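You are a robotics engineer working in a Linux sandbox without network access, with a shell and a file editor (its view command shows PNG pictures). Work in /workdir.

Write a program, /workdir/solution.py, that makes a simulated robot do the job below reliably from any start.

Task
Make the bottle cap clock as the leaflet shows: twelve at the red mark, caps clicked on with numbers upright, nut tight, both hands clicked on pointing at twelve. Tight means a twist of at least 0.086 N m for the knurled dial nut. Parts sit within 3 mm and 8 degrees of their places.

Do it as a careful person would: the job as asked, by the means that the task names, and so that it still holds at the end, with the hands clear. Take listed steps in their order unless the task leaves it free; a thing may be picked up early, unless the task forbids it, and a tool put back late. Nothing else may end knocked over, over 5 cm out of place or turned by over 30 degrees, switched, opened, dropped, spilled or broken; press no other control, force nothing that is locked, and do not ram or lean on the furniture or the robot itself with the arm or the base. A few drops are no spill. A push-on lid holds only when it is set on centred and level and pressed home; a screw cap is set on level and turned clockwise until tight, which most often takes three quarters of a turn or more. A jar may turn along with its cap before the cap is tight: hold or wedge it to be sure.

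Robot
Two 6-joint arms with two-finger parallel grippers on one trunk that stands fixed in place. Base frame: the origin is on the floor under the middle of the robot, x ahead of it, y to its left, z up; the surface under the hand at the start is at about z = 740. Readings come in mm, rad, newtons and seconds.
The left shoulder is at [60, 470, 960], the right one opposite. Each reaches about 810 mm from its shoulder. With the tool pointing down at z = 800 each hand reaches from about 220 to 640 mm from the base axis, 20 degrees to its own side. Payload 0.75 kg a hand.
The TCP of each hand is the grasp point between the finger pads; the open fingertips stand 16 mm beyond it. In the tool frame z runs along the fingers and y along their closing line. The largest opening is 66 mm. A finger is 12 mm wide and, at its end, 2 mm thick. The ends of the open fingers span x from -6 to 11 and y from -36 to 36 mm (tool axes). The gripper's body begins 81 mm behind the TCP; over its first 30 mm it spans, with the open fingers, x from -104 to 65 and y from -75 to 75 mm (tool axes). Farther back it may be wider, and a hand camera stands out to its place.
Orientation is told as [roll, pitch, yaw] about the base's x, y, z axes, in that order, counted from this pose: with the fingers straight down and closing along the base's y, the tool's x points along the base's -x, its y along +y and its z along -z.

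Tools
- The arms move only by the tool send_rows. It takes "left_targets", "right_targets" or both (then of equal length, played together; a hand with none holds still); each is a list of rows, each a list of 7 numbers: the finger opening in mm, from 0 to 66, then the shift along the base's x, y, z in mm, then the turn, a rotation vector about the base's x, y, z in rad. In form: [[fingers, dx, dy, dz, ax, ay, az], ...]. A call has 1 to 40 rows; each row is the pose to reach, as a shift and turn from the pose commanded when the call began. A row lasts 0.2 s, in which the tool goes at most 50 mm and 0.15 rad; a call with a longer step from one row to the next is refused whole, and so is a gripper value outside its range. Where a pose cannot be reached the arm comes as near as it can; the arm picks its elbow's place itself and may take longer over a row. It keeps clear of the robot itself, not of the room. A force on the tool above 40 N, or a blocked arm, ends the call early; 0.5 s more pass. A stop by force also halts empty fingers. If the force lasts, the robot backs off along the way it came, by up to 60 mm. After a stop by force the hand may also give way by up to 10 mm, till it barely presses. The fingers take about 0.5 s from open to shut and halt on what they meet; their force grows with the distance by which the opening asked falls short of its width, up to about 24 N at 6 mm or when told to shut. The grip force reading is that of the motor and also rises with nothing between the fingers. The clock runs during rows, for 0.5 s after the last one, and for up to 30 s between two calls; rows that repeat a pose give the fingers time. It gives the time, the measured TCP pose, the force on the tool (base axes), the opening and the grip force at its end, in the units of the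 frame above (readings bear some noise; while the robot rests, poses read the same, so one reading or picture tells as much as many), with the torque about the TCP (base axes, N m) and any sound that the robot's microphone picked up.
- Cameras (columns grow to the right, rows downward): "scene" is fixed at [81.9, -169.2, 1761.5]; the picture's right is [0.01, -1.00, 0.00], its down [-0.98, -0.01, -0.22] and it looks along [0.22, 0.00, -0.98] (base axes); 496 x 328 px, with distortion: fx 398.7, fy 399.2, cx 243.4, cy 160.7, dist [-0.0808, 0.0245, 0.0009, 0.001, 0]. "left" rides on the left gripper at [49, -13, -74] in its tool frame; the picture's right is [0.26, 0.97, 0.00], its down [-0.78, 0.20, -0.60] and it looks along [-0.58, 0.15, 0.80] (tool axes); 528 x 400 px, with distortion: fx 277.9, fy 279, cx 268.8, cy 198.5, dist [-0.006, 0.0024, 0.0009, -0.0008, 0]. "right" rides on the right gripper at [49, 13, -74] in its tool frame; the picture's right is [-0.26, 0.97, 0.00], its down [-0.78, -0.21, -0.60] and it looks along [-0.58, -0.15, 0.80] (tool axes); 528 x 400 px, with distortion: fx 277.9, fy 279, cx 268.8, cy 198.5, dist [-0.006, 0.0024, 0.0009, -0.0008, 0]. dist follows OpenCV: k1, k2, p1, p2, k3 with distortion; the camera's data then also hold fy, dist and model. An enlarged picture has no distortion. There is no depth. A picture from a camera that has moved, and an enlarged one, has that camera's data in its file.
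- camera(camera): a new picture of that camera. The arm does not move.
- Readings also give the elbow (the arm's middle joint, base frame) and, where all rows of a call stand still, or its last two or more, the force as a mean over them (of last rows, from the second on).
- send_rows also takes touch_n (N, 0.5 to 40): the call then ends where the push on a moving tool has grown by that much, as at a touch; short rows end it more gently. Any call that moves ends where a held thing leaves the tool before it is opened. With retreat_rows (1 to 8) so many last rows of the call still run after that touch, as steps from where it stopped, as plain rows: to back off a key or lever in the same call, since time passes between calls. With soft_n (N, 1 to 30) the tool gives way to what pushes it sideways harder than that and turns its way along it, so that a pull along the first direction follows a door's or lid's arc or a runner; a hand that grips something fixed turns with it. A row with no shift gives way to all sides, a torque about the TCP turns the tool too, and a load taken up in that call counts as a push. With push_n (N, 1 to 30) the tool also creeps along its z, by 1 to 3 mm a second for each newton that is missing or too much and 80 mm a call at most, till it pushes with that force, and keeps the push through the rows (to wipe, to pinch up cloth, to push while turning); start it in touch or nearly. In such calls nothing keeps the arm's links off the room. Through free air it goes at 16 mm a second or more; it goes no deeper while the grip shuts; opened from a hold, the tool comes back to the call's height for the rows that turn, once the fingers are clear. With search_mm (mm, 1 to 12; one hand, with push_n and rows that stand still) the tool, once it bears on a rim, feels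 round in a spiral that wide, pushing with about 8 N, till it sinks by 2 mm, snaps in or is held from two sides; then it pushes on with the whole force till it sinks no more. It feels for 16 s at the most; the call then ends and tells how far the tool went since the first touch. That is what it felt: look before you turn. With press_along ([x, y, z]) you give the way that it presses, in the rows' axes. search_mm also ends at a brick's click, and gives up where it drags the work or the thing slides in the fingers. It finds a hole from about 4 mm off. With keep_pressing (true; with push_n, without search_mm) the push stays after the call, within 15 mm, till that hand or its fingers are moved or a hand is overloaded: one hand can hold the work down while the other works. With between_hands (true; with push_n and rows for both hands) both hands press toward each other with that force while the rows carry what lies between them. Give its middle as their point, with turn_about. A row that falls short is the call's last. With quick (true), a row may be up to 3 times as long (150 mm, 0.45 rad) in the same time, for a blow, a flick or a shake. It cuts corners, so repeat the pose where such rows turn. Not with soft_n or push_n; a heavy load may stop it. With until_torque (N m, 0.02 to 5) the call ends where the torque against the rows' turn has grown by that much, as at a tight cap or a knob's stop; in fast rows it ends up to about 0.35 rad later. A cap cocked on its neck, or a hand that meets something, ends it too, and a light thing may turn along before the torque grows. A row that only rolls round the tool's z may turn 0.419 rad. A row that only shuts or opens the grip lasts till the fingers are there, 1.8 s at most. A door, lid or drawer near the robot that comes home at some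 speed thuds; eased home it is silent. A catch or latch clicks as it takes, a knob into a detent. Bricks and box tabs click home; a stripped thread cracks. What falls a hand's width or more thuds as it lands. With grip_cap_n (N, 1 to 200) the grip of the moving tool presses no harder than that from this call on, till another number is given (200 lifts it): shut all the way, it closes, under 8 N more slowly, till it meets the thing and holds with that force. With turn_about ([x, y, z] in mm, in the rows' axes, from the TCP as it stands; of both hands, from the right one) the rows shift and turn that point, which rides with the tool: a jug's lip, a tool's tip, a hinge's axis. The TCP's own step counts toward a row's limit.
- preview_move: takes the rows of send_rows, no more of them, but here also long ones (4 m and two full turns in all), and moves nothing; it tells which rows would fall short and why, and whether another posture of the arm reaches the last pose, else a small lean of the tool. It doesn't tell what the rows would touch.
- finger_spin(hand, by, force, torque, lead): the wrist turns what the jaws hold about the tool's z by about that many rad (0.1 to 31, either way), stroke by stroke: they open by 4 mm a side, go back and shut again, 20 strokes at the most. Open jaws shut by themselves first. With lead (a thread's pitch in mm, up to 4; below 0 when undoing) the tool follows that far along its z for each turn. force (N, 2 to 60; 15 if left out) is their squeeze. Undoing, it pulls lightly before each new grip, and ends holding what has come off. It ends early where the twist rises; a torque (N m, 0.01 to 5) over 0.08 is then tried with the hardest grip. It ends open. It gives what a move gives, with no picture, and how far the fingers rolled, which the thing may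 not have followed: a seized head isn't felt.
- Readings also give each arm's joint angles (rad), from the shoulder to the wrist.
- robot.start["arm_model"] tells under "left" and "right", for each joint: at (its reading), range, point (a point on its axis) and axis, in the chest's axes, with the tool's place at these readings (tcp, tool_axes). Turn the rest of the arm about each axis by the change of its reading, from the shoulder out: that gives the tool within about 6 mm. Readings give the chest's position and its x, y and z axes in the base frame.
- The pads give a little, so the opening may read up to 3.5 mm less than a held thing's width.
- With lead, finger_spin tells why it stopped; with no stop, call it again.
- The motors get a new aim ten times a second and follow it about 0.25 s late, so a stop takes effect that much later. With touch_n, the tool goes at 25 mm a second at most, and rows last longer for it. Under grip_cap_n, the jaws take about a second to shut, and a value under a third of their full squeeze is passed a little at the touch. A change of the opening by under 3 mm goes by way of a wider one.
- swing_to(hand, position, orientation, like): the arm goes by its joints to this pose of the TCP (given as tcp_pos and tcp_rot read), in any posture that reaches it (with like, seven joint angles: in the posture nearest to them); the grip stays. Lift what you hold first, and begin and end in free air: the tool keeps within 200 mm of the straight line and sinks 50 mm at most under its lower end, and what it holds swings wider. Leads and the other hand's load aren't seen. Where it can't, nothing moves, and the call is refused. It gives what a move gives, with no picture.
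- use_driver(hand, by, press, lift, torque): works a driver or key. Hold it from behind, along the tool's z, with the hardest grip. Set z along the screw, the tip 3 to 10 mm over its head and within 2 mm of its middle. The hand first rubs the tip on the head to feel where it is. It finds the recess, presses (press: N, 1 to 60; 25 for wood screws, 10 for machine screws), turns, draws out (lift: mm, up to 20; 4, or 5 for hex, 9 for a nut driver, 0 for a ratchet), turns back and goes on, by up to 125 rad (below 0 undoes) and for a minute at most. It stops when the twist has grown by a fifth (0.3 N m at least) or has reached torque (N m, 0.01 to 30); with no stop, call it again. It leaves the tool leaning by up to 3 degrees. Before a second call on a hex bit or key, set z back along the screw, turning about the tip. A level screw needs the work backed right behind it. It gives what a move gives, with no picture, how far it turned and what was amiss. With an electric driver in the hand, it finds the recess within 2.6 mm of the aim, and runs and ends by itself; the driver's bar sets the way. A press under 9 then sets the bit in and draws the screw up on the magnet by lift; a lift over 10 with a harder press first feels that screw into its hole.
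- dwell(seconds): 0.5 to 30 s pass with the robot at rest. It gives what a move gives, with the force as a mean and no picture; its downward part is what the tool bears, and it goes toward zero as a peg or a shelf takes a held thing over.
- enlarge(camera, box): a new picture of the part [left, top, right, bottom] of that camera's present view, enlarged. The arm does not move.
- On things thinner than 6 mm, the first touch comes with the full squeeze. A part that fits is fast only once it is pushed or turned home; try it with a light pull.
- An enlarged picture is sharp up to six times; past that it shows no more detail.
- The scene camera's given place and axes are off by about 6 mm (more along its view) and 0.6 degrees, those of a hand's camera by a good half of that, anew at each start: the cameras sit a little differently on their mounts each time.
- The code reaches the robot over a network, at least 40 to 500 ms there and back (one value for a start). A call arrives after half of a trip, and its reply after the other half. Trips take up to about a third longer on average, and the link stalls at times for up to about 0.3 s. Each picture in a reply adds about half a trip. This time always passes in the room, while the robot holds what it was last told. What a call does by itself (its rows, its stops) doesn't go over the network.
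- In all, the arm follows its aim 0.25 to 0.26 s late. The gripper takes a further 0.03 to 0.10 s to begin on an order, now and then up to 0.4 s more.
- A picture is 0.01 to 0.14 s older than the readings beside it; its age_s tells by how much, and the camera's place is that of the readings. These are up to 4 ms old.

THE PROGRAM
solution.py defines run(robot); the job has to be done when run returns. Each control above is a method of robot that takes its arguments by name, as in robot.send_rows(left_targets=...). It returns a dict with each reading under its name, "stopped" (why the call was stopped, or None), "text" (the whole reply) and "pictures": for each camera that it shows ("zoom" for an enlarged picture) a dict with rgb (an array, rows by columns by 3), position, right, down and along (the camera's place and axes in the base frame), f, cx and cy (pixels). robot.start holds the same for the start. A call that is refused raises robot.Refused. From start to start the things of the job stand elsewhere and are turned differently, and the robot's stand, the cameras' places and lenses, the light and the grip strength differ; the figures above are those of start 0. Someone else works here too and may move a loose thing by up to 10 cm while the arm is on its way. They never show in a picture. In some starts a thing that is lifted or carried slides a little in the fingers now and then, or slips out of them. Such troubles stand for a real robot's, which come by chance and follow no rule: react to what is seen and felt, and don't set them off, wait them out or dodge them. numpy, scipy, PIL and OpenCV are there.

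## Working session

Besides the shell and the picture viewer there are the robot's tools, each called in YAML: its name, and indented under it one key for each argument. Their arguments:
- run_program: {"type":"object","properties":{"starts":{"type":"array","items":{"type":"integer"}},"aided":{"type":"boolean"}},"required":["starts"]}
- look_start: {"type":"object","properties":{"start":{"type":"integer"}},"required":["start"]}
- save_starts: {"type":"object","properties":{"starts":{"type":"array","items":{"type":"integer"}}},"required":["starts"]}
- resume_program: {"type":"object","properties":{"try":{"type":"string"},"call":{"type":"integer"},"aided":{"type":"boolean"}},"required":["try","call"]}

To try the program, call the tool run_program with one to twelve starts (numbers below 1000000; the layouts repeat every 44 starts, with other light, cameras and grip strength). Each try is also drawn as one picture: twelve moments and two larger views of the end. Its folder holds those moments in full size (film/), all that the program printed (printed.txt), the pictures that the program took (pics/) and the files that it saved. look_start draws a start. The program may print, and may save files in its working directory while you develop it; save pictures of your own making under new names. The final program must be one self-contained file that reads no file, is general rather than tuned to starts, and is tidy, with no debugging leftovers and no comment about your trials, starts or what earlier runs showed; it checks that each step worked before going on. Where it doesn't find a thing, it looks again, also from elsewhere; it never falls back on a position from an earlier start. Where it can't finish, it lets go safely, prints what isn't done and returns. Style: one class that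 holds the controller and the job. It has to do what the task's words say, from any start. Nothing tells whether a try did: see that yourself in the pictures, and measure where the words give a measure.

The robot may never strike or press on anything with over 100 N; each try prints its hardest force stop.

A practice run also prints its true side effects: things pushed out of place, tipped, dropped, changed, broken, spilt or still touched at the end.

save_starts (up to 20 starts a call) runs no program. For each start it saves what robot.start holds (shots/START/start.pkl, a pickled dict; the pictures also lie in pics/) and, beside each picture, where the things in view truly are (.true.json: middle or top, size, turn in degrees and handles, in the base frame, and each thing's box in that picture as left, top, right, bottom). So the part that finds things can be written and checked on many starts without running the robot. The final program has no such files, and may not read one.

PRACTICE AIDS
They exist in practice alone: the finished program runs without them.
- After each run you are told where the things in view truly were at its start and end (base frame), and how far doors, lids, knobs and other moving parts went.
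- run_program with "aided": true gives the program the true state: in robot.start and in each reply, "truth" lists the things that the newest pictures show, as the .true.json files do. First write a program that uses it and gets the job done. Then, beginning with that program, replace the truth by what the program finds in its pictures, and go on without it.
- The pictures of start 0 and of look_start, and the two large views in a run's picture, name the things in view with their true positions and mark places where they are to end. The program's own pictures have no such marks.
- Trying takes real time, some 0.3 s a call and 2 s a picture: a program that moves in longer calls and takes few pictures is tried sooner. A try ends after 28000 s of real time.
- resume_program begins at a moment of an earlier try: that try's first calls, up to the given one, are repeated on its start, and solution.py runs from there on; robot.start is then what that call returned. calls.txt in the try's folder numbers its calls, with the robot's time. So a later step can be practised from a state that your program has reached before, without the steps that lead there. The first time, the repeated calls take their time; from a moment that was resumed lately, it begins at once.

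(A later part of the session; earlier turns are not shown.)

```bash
        return any(size(place[:2, 3] - guess[:2, 3]) < 12 for place in places if place is not None)

    def place_of(self, part):
        return self.dial() @ part.seat if part.done else part.pose

    def read_part(self, arm, alike, guess):
        """Tells from an enlarged picture which of some like parts lies at a place, if any.

        One that went missing may lie aslant, and a cap may lie overturned.
        """
        part = alike[0]
        view = self.look(arm, apply(guess, hull_of(part)), 14 if part.kind == "hand" else 7)
        camera = self.camera(arm, view)
        frame, reach, turned, ways = invert(camera) @ guess, 6, np.pi, [np.eye(4)]
        lost = [part for part in alike if part.pose is None and part.lost_at is not None]
        if part.kind == "hand":
            middle = hull_of(part)[:, 0].max() - 20
            reach, turned, ways = 16, 0.15, [np.eye(4), pose([middle, 0, 0], about_z(np.pi))]
        rounds = [(alike, ways), (lost, [way @ tilt for way in ways for tilt in TILTS])]
        if part.hour:
            rounds.append((lost, [tilt @ FLIP for tilt in [np.eye(4)] + TILTS]))
        for parts, ways in rounds:
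            spreads = [(3, 5, 0.1 if part.hour or part.lost_at is not None else 0.005) for part in parts]
            fits = [(fit, part) for part, spread in zip(parts, spreads) for way in ways
                    if (fit := seek_part(view, part, frame @ way, reach, turned, spread))]
            if fits:
                fit, part = max(fits, key=lambda entry: entry[0].share)
                self.note(part, camera @ fit.frame)
                debug('found', part.name, part.pose[:3, 3], lean_of(part.pose), view=view, arm=arm, part=part, fit=fit, expected=guess)
                return
        debug(None, view=view, arm=arm, part=part, expected=guess)

    def note(self, part, seen):
        """Notes where a part lies: level if it is nearly so, and on the dial or the mat if it is nearly there."""
        side = upper_side(seen)
        top = seen @ side
        if lean_of(top) < 0.1:
            top = pose(top[:3, 3], about_z(yaw_of(top)))
            room = top[2, 3] - part.height - self.floor_under(top)
            top = raised(top, -room if abs(room) < 3 or -5 < room < 0 else 0)
        part.pose = top @ side
        if part.stand is None and part.lost_at is None:
            part.stand = part.pose

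    def lose(self, part, near):
        part.pose, part.lost_at = None, near

    def floor_under(self, where):
        """The height of the flat surface under a place: the dial's face or the mat."""
        return self.dial()[2, 3] + (0 if self.is_on_dial(where) else MAT)

    def see_part(self, arm, part, expected, reach, turned, spread):
        """A part's pose from an enlarged picture of where it is expected, or None."""
        view = self.look(arm, apply(expected, hull_of(part)), reach + 2)
        camera = self.camera(arm, view)
        frame = invert(camera) @ expected
        fit = fit_part(view, part, frame, spread)
        if fit is None or fit.share < 0.75:
            other = seek_part(view, part, frame, reach + 3, turned, np.array(spread) * [1, 2, 2])
            fit = other if fit is None or other and other.share > fit.share + 0.05 else fit
        debug(None, view=view, arm=arm, part=part, fit=fit, expected=expected)
        return fit and camera @ fit.frame

    # ---- choosing grips

    def obstacles(self, but):
        """What stands on the table, as upright cylinders: x, y, radius and top."""
        x, y, z = self.dial()[:3, 3]
        mat = z + MAT if but.pose is None else min(z + MAT, but.pose[2, 3] - but.height)
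        things = [(x, y, 1000, mat), (x, y, DIAL_RADIUS, z)] + [(x, y, 4, z + 21.5)] * (but.kind == "cap")
        for part in self.parts:
            places = [] if part is but else [self.place_of(part)]
            if part.hour and part is not but:
                things.append((*apply(self.dial(), peg_place(part.hour))[:2], PEG_RADIUS, z + PEG_HEIGHT))
            if part.stand is not None and (part.pose is None or size(part.pose[:3, 3] - part.stand[:3, 3]) > 12):
                places.append(raised(part.stand, -3))
            for where in (place @ upper_side(place) for place in places if place is not None):
                for along in range(-16, 70, 8) if part.kind == "hand" else [0]:
                    middle = apply(where, [along, 0, 0])
                    things.append((*middle[:2], part.radius, middle[2] + part.radius * np.sin(lean_of(where))))
        return np.array(things)

    def crowding(self, arm, tool, opening, things):
        """How hard a tool pose is: under 1 if the arm reaches it and nothing is in the way."""
        strain = max(self.strain(arm, tool), self.strain(arm, raised(tool, 25)))
        if strain >= 1:
            return strain
        points = apply(tool, gripper_points(opening, self.mount(arm)))
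        things = things[things[:, 3] > points[:, 2].min() + 1.5]
        gaps = np.maximum(np.linalg.norm(points[:, None, :2] - things[:, :2], axis=2) - things[:, 2],
                          points[:, 2:] - things[:, 3])
        return max(strain, (5 - gaps.min(initial=5)) / 4)

    def grip_depth(self, part):
        """How far down the fingertips take a part as it lies, and whether they then touch what it lies on."""
        top = part.pose @ upper_side(part.pose)
        room = max(top[2, 3] - self.floor_under(top) - 8 * lean_of(top), part.height)
        depth = 4.5 if is_overturned(part.pose) else part.depth
        return min(depth, room), room < depth + 1

    def plan(self, part, targets, most_lean=0.6, pressing=False):
        """The easiest arm, grip and target for carrying a part. None if there is none.

        `targets` are pairs of a cost and a pose, the cheapest first.
        """
        things, side, best = self.obstacles(part), upper_side(part.pose), (np.inf, None)
        depth, opening = (0, PRESS_OPENING) if pressing else (self.grip_depth(part)[0], 2 * part.radius + 9)
        headings = [(heading, 0) for heading in np.arange(24) * np.pi / 12]
        if part.kind == "hand" and not pressing:
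            headings = [(end + skew, 2 * abs(skew)) for end in (0, np.pi) for skew in (0, -0.15, 0.15, -0.3, 0.3)]
        leans = [lean for lean in (0, 0.15, -0.15, 0.3, -0.3, 0.4, 0.5, 0.6, 0.7, 0.8) if lean <= most_lean]
        for lean, arm, (heading, base) in product(leans, self.arms, headings):
            base += 1.5 * abs(lean) + 0.05 * abs(wrap(yaw_of(part.pose @ side) + heading + 0.5 * arm.side))
            if base + targets[0][0] >= best[0]:
                continue
            grip = side @ grip_for(depth, heading, lean)
            at_pick = self.crowding(arm, part.pose @ grip, opening, things)
            for cost, target in targets:
                if at_pick >= 1 or base + cost + at_pick >= best[0]:
                    break
                worst = max(at_pick, self.crowding(arm, raised(target @ grip, part.heights[-1]), opening, things))
                if worst < 1 and base + cost + worst < best[0]:
                    best = base + cost + worst, (arm, grip, target)
        return best[1]

    def lay_cost(self, where):
        """How unhandy a pose on the dial is: turned from twelve, or far from one of the arms."""
        far = max(size(where[:2, 3] - arm.shoulder[:2]) for arm in self.arms)
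        return 3 * abs(wrap(yaw_of(where) - yaw_of(self.dial()))) + far / 30

    def room_on_dial(self, part):
        """Poses in which a part can lie on the dial's face, each with its cost, the cheapest first."""
        others = [other.pose[:2, 3] for other in self.parts
                  if other is not part and not other.done and other.pose is not None]
        spots = [apply(self.dial(), peg_place(hour) * 0.48 + part.height * UP) for hour in range(2, 11)]
        places = [pose(spot, about_z(yaw_of(self.dial()) + angle)) for spot in spots
                  for angle in (0, 0.4, -0.4, 0.8, -0.8, 1.3, -1.3, 2, -2, np.pi)
                  if all(size(spot[:2] - other) > 45 for other in others)]
        return sorted(((self.lay_cost(place), place) for place in places), key=lambda entry: entry[0])

    def plan_meeting(self, giver, taker):
        """The pose in which one hand holds a cap out, and the tool pose in which the other takes it crosswise."""
        def unease(arm, tool):
            q = self.joints_for(arm, tool)
            return np.inf if q is None else max(abs(q[3]) / 2.9, abs(q[5]) / 2.7, 0.4 / max(q[4], 0.01), q[4] / 2.1,
                                                q[1] / 1.15)

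        closing = invert(giver.held)[:3, 1]
        meetings = []
        for tilt, roll, side in product((1.1, 1.3, 1.5), np.arange(12) * np.pi / 6, (0, np.pi)):
            place = pose(MEETING, turn([-taker.side * tilt, 0, 0]) @ about_z(roll))
            goal = place @ grip_for(8.4, np.arctan2(closing[1], closing[0]) + side, 0.35)
            meetings.append((max(unease(giver, place @ invert(giver.held)), unease(taker, goal)), place, goal))
        worst, place, goal = min(meetings, key=lambda meeting: meeting[0])
        debug('  meeting', worst, self.joints_for(giver, place @ invert(giver.held)), self.joints_for(taker, goal))
        if worst > 1:
            raise Setback("the hands cannot meet")
        return place, goal

    # ---- handling a part

    def approach(self, arm, part, grip, opening):
        """Brings the fingers round a part that lies at its pose, looking at it on the way."""
        self.travel(arm, drawn_back(part.pose, grip, 22), opening=max(opening + 12, 40))
        for height, reach in ((22, 8), (0, 2)):
            tilted = lean_of(part.pose @ upper_side(part.pose)) > 0.05
            seen = self.see_part(arm, part, part.pose, reach, 0.3, (2, 3 if height else 1, 0.1 if tilted else 0.02))
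            if seen is None and height:
                self.lose(part, part.pose[:3, 3])
                raise Setback(f"the {part.name} is not where it was")
            if seen is not None:
                debug('  seen', height, seen[:3, 3] - part.pose[:3, 3], lean_of(seen))
                tilt = lean_of(invert(part.pose) @ seen)
                self.note(part, seen)
                if tilt > 0.2:
                    raise Setback(f"the {part.name} has tipped")
            self.close_in(arm, part.pose, grip, opening if height else None, 1.2 if self.grip_depth(part)[1] else -0.2)
        debug('  at grip', self.gap(arm, part.pose @ grip, TIP))

    def close_in(self, arm, where, grip, opening, short):
        """Brings the tool to just short of a grip: from afar if an opening is given, else the last little way."""
        goal, axes = drawn_back(where, grip, short), where[:3, :3]
        if opening:
            self.glide(arm, drawn_back(where, grip, 10), opening=opening)
            self.settle(arm, drawn_back(where, grip, 10), TIP, 1.5, 2, axes)
            self.glide(arm, goal, speed=30)
        self.settle(arm, goal, TIP, *((1.5, 1.5) if opening else (0.7, 0.7)), axes)

    def grasp(self, arm, part, where, down=0):
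        """Shuts the fingers on a part that has a pose between them."""
        held = invert(self.tool(arm)) @ where
        self.set_fingers(arm, 0, down)
        debug('  width', arm.width)
        if not (-2.2 if part.hour else -3.6) < arm.width - 2 * part.radius < 1.5:
            raise Setback(f"the fingers did not close well on the {part.name}")
        arm.part, arm.held = part, held

    def pick(self, arm, part, grip):
        """Takes a part from where it lies. If it lies flat, the fingertips go right down to the surface."""
        self.approach(arm, part, grip, 2 * part.radius + 10)
        flat = self.grip_depth(part)[1]
        if flat:
            self.glide(arm, raised(part.pose @ grip, -1.2), speed=15, free=False)
            debug('  touch', self.gap(arm, part.pose @ grip, TIP))
        self.grasp(arm, part, part.pose, 4 * flat)
        arm.taken_from, part.pose, part.presses = part.pose, None, 0

    def see_held(self, arm):
        """Measures anew how the part lies between the fingers. False if it cannot be made out."""
        part, before = arm.part, arm.held
        spread = (1.5, 1, 0.05) if part.hour else (1.5, 0.3, 0.02)
        seen = self.see_part(arm, part, self.tool(arm) @ before, 3, 0.4, spread)
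        if seen is not None:
            arm.held = invert(self.tool(arm)) @ seen
        debug('  held', arm.width, seen is not None, (invert(before) @ arm.held)[:3, 3], turn_vector((invert(before) @ arm.held)[:3, :3]) * 57.3)
        return seen is not None

    def line_up(self, arm, target):
        """Brings the held part just over a pose in the dial's frame. Gives the tool's pose for setting it there."""
        part = arm.part
        for _ in range(4):
            goal, seen = self.dial() @ target @ invert(arm.held), False
            if self.crowding(arm, raised(goal, part.heights[-1]), 2 * part.radius + 7, self.obstacles(part)) > 1.3:
                raise Setback(f"the {part.name} cannot be brought to its place with this grip")
            self.travel(arm, raised(goal, part.heights[0] + 9))
            for across, upward in ((1.5, 1.5), (0.6 if part.hour else 0.3, 1.2)):
                dial = self.see_dial(arm)
                if dial is None or size(self.gap(arm, dial @ target @ invert(arm.held), TIP)[:2]) > 10:
                    self.find_dial([arm])
                    break
                debug('  dial', dial[:3, 3] - self.dial()[:3, 3])
                seen |= self.see_held(arm)
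                goal, point = dial @ target @ invert(arm.held), apply(arm.held, -UP * part.height)
                self.settle(arm, raised(goal, part.heights[0] + 2.5), point, across, upward)
            else:
                debug('  hover', self.gap(arm, goal, point))
                if not seen:
                    raise Setback(f"the {part.name} lies askew between the fingers")
                return goal, point
        raise Setback("the dial cannot be made out from close by")

    def sink(self, arm, goal, point, enough, feel=False):
        """Lowers the tool lightly until it is `enough` over a pose or meets something. Gives the height left.

        With `feel` it seeks a way on where it is held up.
        """
        height, misses = self.gap(arm, goal, point)[2], 0
        while height > enough and misses <= (3 if feel else 1):
            if misses and feel:
                self.circle_round(arm, goal, point, 0.6 * misses)
            self.glide(arm, raised(goal, max(self.gap(arm, goal, point)[2] - 4, -1.5)), speed=15, free=False)
            before, height = height, self.gap(arm, goal, point)[2]
            misses = misses + 1 if height > before - 0.7 else 0
            debug('   down', self.gap(arm, goal, point))
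        return height

    def circle_round(self, arm, goal, point, radius):
        """Rubs a point of the tool round its goal with the wrist alone, bearing down lightly."""
        angles = np.arange(21) * np.pi / 4
        radii = radius * np.minimum(1, np.minimum(angles, angles[-1] - angles) / 2)
        shifts = np.c_[radii * np.cos(angles), radii * np.sin(angles)] - self.gap(arm, goal, point)[:2]
        slope = jacobian(arm, arm.q, point)
        steps = np.zeros((len(angles), 6))
        steps[:, 3:5] = np.linalg.solve(slope[:2, 3:5], shifts.T).T
        down = np.linalg.solve(slope, [0, 0, -3, 0, 0, 0])
        lead = np.clip(np.diff(steps, axis=0, prepend=0) / 0.001, -1, 1) + np.sign(down) * [0, 1, 1, 0, 0, 0]
        self.send(arm, self.aim(arm, arm.q) + down + steps + lead * arm.band)
        debug('   felt', radius, self.gap(arm, goal, point))

    def push(self, arm, part, goal, point, forces):
        """Presses down over a tool pose with ever more force, until the part is heard to click."""
        for force in forces:
            if part.clicked:
                return
            q = self.joints_for(arm, raised(goal, self.gap(arm, goal, point)[2]))
            self.send(arm, [self.aim(arm, arm.q if q is None else q) + self.load(arm, -UP * force, point)] * 3)
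            debug('   push', force, self.gap(arm, goal, point))

    def let_go(self, arm):
        """Opens the fingers without pulling at what they hold, and draws them up."""
        part, arm.part = arm.part, None
        part.pose, part.lost_at = self.tool(arm) @ arm.held, apply(self.tool(arm), TIP)
        self.set_fingers(arm, 2 * part.radius + 8, 2.5)
        self.glide(arm, raised(self.tool(arm), 24), speed=60, free=False)

    def set_down(self, arm, where):
        """Lays the held part on whatever is at a pose."""
        part = arm.part
        self.travel(arm, raised(where @ invert(arm.held), 12))
        self.see_held(arm)
        goal, point = where @ invert(arm.held), apply(arm.held, -UP * part.height / 2)
        self.settle(arm, raised(goal, 6), point, 1, 1.5)
        self.sink(arm, goal, point, 0.5)
        self.let_go(arm)
        self.note(part, pose([*part.pose[:2, 3], where[2, 3]], part.pose[:3, :3]))

    def lay_aside(self, arm):
        """Lays the held part down: a cap on the dial's face if there is room, else where it came from."""
        part, place = arm.part, arm.taken_from
        if part.hour:
            with suppress(Setback):
                self.find_dial([arm])
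                things, side = self.obstacles(part), FLIP if arm.held[2, 2] > 0 else np.eye(4)
                place = next((room @ side for _, room in self.room_on_dial(part)
                              if self.crowding(arm, raised(room @ side @ invert(arm.held), 4), 40, things) < 0.8), place)
        if self.holds(arm):
            self.set_down(arm, place)

    def put_on(self, arm, target):
        """Sets the held part onto its peg or the shaft. A clock hand is pushed home before it is let go."""
        part = arm.part
        for _ in range(3):
            goal, point = self.line_up(arm, target)
            part.clicked = False
            if self.sink(arm, goal, point, part.heights[-1], feel=not part.hour) < part.heights[1]:
                break
        else:
            raise Setback(f"the {part.name} does not go on")
        if part.kind == "hand":
            self.push(arm, part, goal, point, (5, 9, 13))
        self.let_go(arm)

    def press_home(self, part):
        """Presses on a part's top with the fingertips. Gives the arm."""
        plan = self.plan(part, [(0, part.pose)], 0.7, pressing=True)
        if plan is None:
            self.bring_dial([part], urgent=True)
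            raise Setback(f"no finger reaches the {part.name}")
        arm, grip, _ = plan
        goal, point = part.pose @ grip, invert(grip)[:3, 3]
        self.travel(arm, raised(goal, 14), opening=PRESS_OPENING)
        self.settle(arm, raised(goal, 9 if part.name == "hour hand" else 4), point, 0.7, 1.5)
        self.sink(arm, goal, point, 0.5)
        self.push(arm, part, goal, point, (8, 14, 20, 26))
        part.presses += 1
        self.glide(arm, raised(goal, 24), speed=60, free=False)
        self.set_fingers(arm, 44)
        return arm

    def misplacement(self, arm, part):
        """Sees where a part lies, and gives its pose relative to its seat. None if it is not near there."""
        height = part.pose[2, 3] - (self.dial() @ part.seat)[2, 3] if part.kind == "nut" else 0
        for turn_by in (0.5, -0.5, None):
            dial = self.see_dial(arm)
            if dial is not None:
                seen = self.see_part(arm, part, raised(dial @ part.seat, height), 4, 0.4, (2, 2, 0.04))
                if seen is not None:
                    error = invert(dial @ part.seat) @ seen
                    part.pose = self.dial() @ part.seat @ error
                    debug('  result', error[:3, 3], turn_vector(error[:3, :3]) * 57.3, part.clicked)
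                    return error
            if turn_by is not None:
                arm = self.go_to_view((self.dial() @ part.seat)[:3, 3] - 25 * UP, turn_by) or arm
        self.dial_known = False
        self.lose(part, (self.dial() @ part.seat)[:3, 3])
        return None

    def turn_over(self, cap):
        """One hand takes an overturned cap and holds it out to the other, which lays it down the right way up."""
        plan = self.plan(cap, [(0, cap.pose)])
        if plan is None:
            self.bring_dial([cap], urgent=True)
            raise Setback(f"no hand can take the overturned {cap.name}")
        giver, grip, _ = plan
        taker = next(arm for arm in self.arms if arm is not giver)
        debug('turn over', cap.name, giver.name)
        self.pick(giver, cap, grip)
        self.rise(giver)
        self.see_held(giver)
        place, goal = self.plan_meeting(giver, taker)
        self.glide(giver, raised(self.tool(giver), 70), place @ invert(giver.held))
        self.settle(giver, place @ invert(giver.held), TIP, 3, 3)
        taker.parked, grip = False, invert(place) @ goal
        self.glide(taker, drawn_back(place, grip, 110), drawn_back(place, grip, 50), opening=56)
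        seen = self.see_part(taker, cap, self.tool(giver) @ giver.held, 20, np.pi, (3, 6, 0.06))
        if seen is not None:
            grip = pose(rotation=about_z(-yaw_of(invert(place) @ seen))) @ grip
            self.glide(taker, drawn_back(seen, grip, 22), speed=60)
            seen = self.see_part(taker, cap, seen, 8, 0.3, (2, 3, 0.04))
        if seen is not None:
            self.close_in(taker, seen, grip, 42, 0)
            debug('  off', (self.tool(giver) @ giver.held)[:3, 3] - seen[:3, 3], self.gap(taker, seen @ grip, TIP))
            seen = self.see_part(taker, cap, seen, 3, 0.3, (2, 1, 0.02))
        if seen is None:
            raise Setback(f"the {cap.name} cannot be made out in the other hand")
        self.close_in(taker, seen, grip, None, 0)
        self.grasp(taker, cap, seen)
        taker.taken_from, giver.part = giver.taken_from @ FLIP, None
        self.back_off(giver)
        self.lay_aside(taker)

    def back_off(self, arm):
        """Opens an empty hand and draws it out from whatever is between its fingers."""
        self.set_fingers(arm, max(arm.width + 10, 30))
        if self.tool(arm)[2, 3] > MEETING[2] - 50:
            self.glide(arm, self.tool(arm) @ pose(-70 * UP), speed=60)
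        self.rise(arm)

    def twist_on(self, arm, idle, step):
        """Turns the gripped nut through one stroke of the wrist. Gives the twist that it has taken.

        `idle` collects the torque readings of a nut that runs freely.
        """
        start, width = arm.q, arm.width
        middle = apply(forward(arm, start)[0], NUT_POINT)
        command = self.aim(arm, start) + self.load(arm, -6 * UP, NUT_POINT)
        q, twist, most = start, 0, 0
        while q[5] < STROKE - 0.01 and twist < NUT_TWIST:
            angle = min(STROKE - q[5], step if twist < 0.06 else max(0.06, (NUT_TWIST + 0.01 - twist) / NUT_RISE))
            rows, count = [], int(angle / 0.13) + 1
            for _ in range(count):
                last, q = q, q + [0, 0, 0, 0, 0, angle / count]
                drift = middle - apply(forward(arm, q)[0], NUT_POINT)
                q[3:5] += np.linalg.solve(jacobian(arm, q, NUT_POINT)[:2, 3:5], drift[:2])
                rows.append(command + q - start + np.clip((q - last) / 0.001, -1, 1) * arm.band)
            torques = []
            while not torques or len(torques) < 4 and torques[0] - np.median(idle) > 0.05:
                self.send(arm, rows[-1:] if torques else rows + rows[-1:])
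                torques.append(self.reply[f"{arm.name}_torque"][2])
            twist = np.mean(torques) - np.median(idle)
            most = max(most, twist if len(torques) > 1 else 0)
            idle.append(torques[0])
            debug('   twist', q[5], twist, arm.width, apply(forward(arm, arm.q)[0], NUT_POINT) - middle)
            if width - arm.width > 1.5 or size((apply(forward(arm, arm.q)[0], NUT_POINT) - middle)[:2]) > 2.5:
                break
        return most

    def tighten(self, nut):
        """Screws the nut down stroke by stroke, until it has taken the twist that makes it tight. Gives the arm."""
        def grip(arm, roll):
            away = nut.pose[:3, 3] - arm.shoulder
            goal = tool_pose(nut.pose[:3, 3] - UP * nut.depth, np.arctan2(away[1], away[0]) - roll, 0, NUT_POINT)
            return invert(nut.pose) @ goal

        def strain(arm):
            return self.strain(arm, nut.pose @ grip(arm, 0))

        nut.pose = pose(nut.pose[:3, 3])
        self.bring_dial([nut], UPRIGHT_REACH, urgent=min(map(strain, self.arms)) > 1)
        arm = min(self.arms, key=strain)
        if strain(arm) > 1.2:
            raise Setback("no hand can stand upright over the nut")
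        self.approach(arm, nut, grip(arm, -STROKE), 29)
        idle, slips = [0.05], 0
        for stroke in range(24):
            height = nut.pose[2, 3] - (self.dial() @ nut.seat)[2, 3]
            if stroke > 9 and height > 4:
                nut.presses = 2
                raise Setback("the nut does not take the thread")
            self.set_fingers(arm, 0)
            if arm.width < 17:
                raise Setback("the fingers did not close well on the nut")
            twist = self.twist_on(arm, idle, 1.3 if height > 2.5 else 0.35)
            debug(' stroke', height, twist, np.median(idle))
            self.set_fingers(arm, 30, 2.5)
            slips += twist > TIGHT + 0.012
            tight = height < 2.2 and (twist >= NUT_TWIST or slips >= 3)
            if not tight:
                self.follow(arm, np.linspace(arm.q, np.r_[arm.q[:5], -STROKE], 8)[1:], free=False)
            seen = self.see_part(arm, nut, raised(nut.pose, -0.5), 4, 0, (2, 1, 0.01))
            if seen is not None:
                self.estimate[DIAL_PLACE[:2]] = seen[:2, 3]
                nut.pose = pose(seen[:3, 3])
            if tight:
                return self.find_dial([arm])
            if seen is None:
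                raise Setback("the nut is not to be seen between the fingers")
            self.settle(arm, nut.pose @ grip(arm, -STROKE), NUT_POINT, 0.6, 0.9)
        raise Setback("the nut does not get tight")

    def move_dial(self, place):
        """Draws the dial by its pin to another place. False if no hand can."""
        pin = self.pin
        pin.pose = self.dial() @ pin.seat
        plan = self.plan(pin, [(0, pose([*place, pin.pose[2, 3]], pin.pose[:3, :3]))], 0.8)
        if plan is None:
            return False
        arm, grip, target = plan
        self.travel(arm, raised(pin.pose @ grip, 12), opening=24)
        dial = self.see_dial(arm)
        if dial is None or size(dial[:2, 3] - pin.pose[:2, 3]) > 15:
            raise Setback("the dial is not where it was")
        goal = pose(dial[:3, 3] - pin.pose[:3, 3] + pin.seat[:3, 3]) @ pin.pose @ grip
        self.glide(arm, goal, speed=40)
        self.settle(arm, goal, TIP, 1, 1)
        self.set_fingers(arm, 0)
        start = self.tool(arm)
        if arm.width > 0.5:
            self.glide(arm, pose(target[:3, 3] - pin.pose[:3, 3]) @ start, speed=25, free=False)
        debug('  dragged', arm.width, self.tool(arm)[:3, 3] - start[:3, 3])
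        self.shift_dial(pose(self.gap(arm, start, TIP)) @ self.dial())
        self.set_fingers(arm, 24)
        self.find_dial([arm])
        return True

E
cat > src/70_steps.py <<'E'
    # ---- the job

    def bring_dial(self, parts, reach=EASY_REACH, urgent=False):
        """Draws the dial to where it covers none of these parts and their seats are within a reach.

        Unless that is urgent, it has to gain much. True if the dial was moved.
        """
        dial, shoulders = self.dial(), np.array([arm.shoulder[:2] for arm in self.arms])
        here, gap, reach = dial[:2, 3], 16 + 16 * urgent, reach - 25 * urgent
        lying = [part for part in self.parts if not part.done and part.pose is not None and not self.is_on_dial(part.pose)]
        solid = np.array([part.stand[:2, 3] for part in self.parts if part.stand is not None]
                         + [part.pose[:2, 3] for part in lying] + [here + 1000])
        wanted = [(part.pose[:2, 3], part.radius) for part in parts if any(part is other for other in lying)]
        for part in parts if urgent else []:
            if part.pose is None:
                way = (min(solid - here, key=size) if part.lost_at is None else part.lost_at[:2] - here) + 1e-6
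                wanted.append((here + way * min(1, DIAL_RADIUS / size(way)), part.radius))

        def trouble(middle):
            excess = [max(DIAL_RADIUS + radius + gap - size(middle - place), 0) for place, radius in wanted]
            for part in parts:
                reaches = np.linalg.norm(middle + (dial[:3, :3] @ part.seat[:3, 3])[:2] - shoulders, axis=1)
                if not part.hour and part.pose is not None:
                    reaches = reaches[np.linalg.norm(part.pose[:2, 3] - shoulders, axis=1).argmin()]
                excess.append(max(reaches.min() - reach, 0))
            return 3 * size(excess) + 0.1 * size(middle - here) + 0.4 * max(size(middle - self.dial_home) - 45, 0)

        def is_free(middle):
            distances = np.linalg.norm(np.linspace(here, middle, 6)[:, None] - solid, axis=2)
            return (size(middle - self.dial_home) <= max(DIAL_LEEWAY, size(here - self.dial_home))
                    and min(self.nearest_x, here[0]) <= middle[0] <= max(self.dial_home[0], here[0])
                    and (distances >= np.minimum(distances[0], STAND_GAP)).all())

        shifts = np.arange(-100, 101, 5)
        best = min(filter(is_free, (here + shift for shift in product(shifts, shifts))), key=trouble)
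        debug('bring', here, best, trouble(here), trouble(best), urgent)
        return trouble(best) < trouble(here) - (5 if urgent else 40) and self.move_dial(best)

    def hand_over(self, part):
        """Lays a part on the dial's face, from where it is easier to carry on. False if that gains nothing."""
        dial, handy = self.dial(), self.is_on_dial(part.pose) and self.grip_depth(part)[1] and lean_of(part.pose) < 0.05
        targets = [(cost, place) for cost, place in self.room_on_dial(part)
                   if not handy or cost < self.lay_cost(part.pose) - 0.5]
        plan = targets and self.plan(part, targets)
        if not plan:
            return False
        arm, grip, target = plan
        debug('hand over', part.name, arm.name, lean_of(grip @ pose(rotation=TOOL_DOWN)), np.degrees(yaw_of(target)))
        self.pick(arm, part, grip)
        self.find_dial([arm])
        self.set_down(arm, self.dial() @ invert(dial) @ target)
        return True

    def carry(self, part):
        """Carries a part toward its seat. Gives its pose relative to the seat if it has been put there."""
        seats = [part.seat @ pose(rotation=about_z(k * np.pi / 6)) for k in range(12 if is_round(part) else 1)]
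        plan = self.plan(part, [(0, self.dial() @ seat) for seat in seats])
        if plan is None:
            if part.hour and self.hand_over(part) or self.bring_dial([part], urgent=True) or self.hand_over(part):
                return None
            raise Setback(f"no arm can carry the {part.name} to its place")
        arm, grip, target = plan
        debug('plan', part.name, arm.name, lean_of(grip @ pose(rotation=TOOL_DOWN)), np.degrees(yaw_of(part.pose @ grip @ pose(rotation=TOOL_DOWN))))
        target = invert(self.dial()) @ target
        self.pick(arm, part, grip)
        self.put_on(arm, target)
        return self.misplacement(arm, part)

    def advance(self, part):
        """Takes the next steps with a part. True once it is seen, and heard or felt, to be fast in its place."""
        if part.pose is None:
            self.survey([part], part.lost_at)
        if part.pose is None:
            self.bring_dial([part], urgent=True)
            raise Setback(f"the {part.name} is nowhere to be seen")
        if is_overturned(part.pose):
            self.turn_over(part)
            return False
        error = invert(self.dial() @ part.seat) @ part.pose
        if not is_near_seat(part, error) or part.presses >= 2 and not part.clicked:
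            error = self.carry(part)
        if is_near_seat(part, error) and part.kind == "nut":
            error = self.misplacement(self.tighten(part), part)
        elif is_near_seat(part, error) and not is_fast(part, error):
            error = self.misplacement(self.press_home(part), part)
        return is_fast(part, error)

    def recover(self):
        """Empties the hands and lifts them after a setback."""
        self.dial_known = False
        for arm in sorted(self.arms, key=self.holds):
            if self.holds(arm):
                with suppress(Setback):
                    self.lay_aside(arm)
            if arm.part:
                self.lose(arm.part, apply(self.tool(arm), TIP))
                arm.part = None
            if not arm.parked:
                self.back_off(arm)

    def persist(self, step, *arguments):
        """Repeats a step until it tells that it is done, starting afresh after each setback."""
        reason = None
        for _ in range(14):
            try:
                if reason:
                    self.recover()
                reason = None
                if self.dial_home is not None and not self.dial_known and step != self.withdraw:
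                    self.find_dial()
                if step(*arguments):
                    return
            except (Setback, self.robot.Refused) as setback:
                reason = Setback(setback)
                debug('SETBACK', setback)
        raise reason or Setback(f"the {self.in_work.name} does not stay in its place")

    def prepare(self):
        """Gets to know the arms' errors, the dial and the parts."""
        for arm in self.arms:
            self.park(arm)
        for arm in reversed(self.arms):
            if not arm.calibrated:
                self.calibrate(arm)
        self.survey(self.parts)
        self.dial_home = self.dial()[:2, 3]
        rows = sorted(part.pose[0, 3] for part in self.parts if part.hour and part.pose is not None)
        self.nearest_x = rows[2] + 25 if len(rows) > 8 else self.dial_home[0]
        return True

    def make_room(self, part):
        self.bring_dial([other for other in self.parts if not other.done and other.kind == part.kind])
        return True

    def assemble(self, part):
        self.in_work = part
        self.persist(self.make_room, part)
        self.persist(self.advance, part)
        part.done = True

    def inspect(self):
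        """Looks over the finished clock. A part that has left its place counts as not done."""
        self.find_dial()
        for part in self.parts:
            if part.hour or part is self.parts[-1]:
                arm = self.go_to_view(self.place_of(part)[:3, 3] - 25 * UP) if part.done else None
                if arm:
                    part.done = is_fast(part, self.misplacement(arm, part))
        return True

    def withdraw(self):
        """Lets go of everything and takes both hands clear."""
        self.recover()
        for arm in self.arms:
            self.park(arm)
        return True

    def build(self):
        try:
            self.persist(self.prepare)
            for _ in range(2):
                if undone := [part for part in self.parts if not part.done]:
                    for part in undone:
                        self.assemble(part)
                    self.persist(self.inspect)
        except Setback as reason:
            print(f"Stopped, because {reason}.")
        with suppress(Setback):
            self.persist(self.withdraw)
        undone = [part.name for part in self.parts if not part.done]
        print(f"Not done: {', '.join(undone)}." if undone else "The clock is made.")


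def run(robot):
    ClockBuilder(robot).build()
E
python3 - <<'E'
p='/workdir/src/10_geom.py'; s=open(p).read()
s=s.replace('from types import','from itertools import product\nfrom types import'); open(p,'w').write(s)
p='/workdir/src/40_fingers.py'; s=open(p).read()
s=s.rstrip('\n')+'''


def drawn_back(where, grip, distance):
    """The tool's pose for a grip on a part with a pose, drawn back along the part's axis."""
    return where @ raised(grip, -distance * np.sign(grip[2, 2]))


'''
open(p,'w').write(s)
E
./mk.sh dev/dbg.py dev/full.py; rm -f trace.txt
```

```text
(no output)
```

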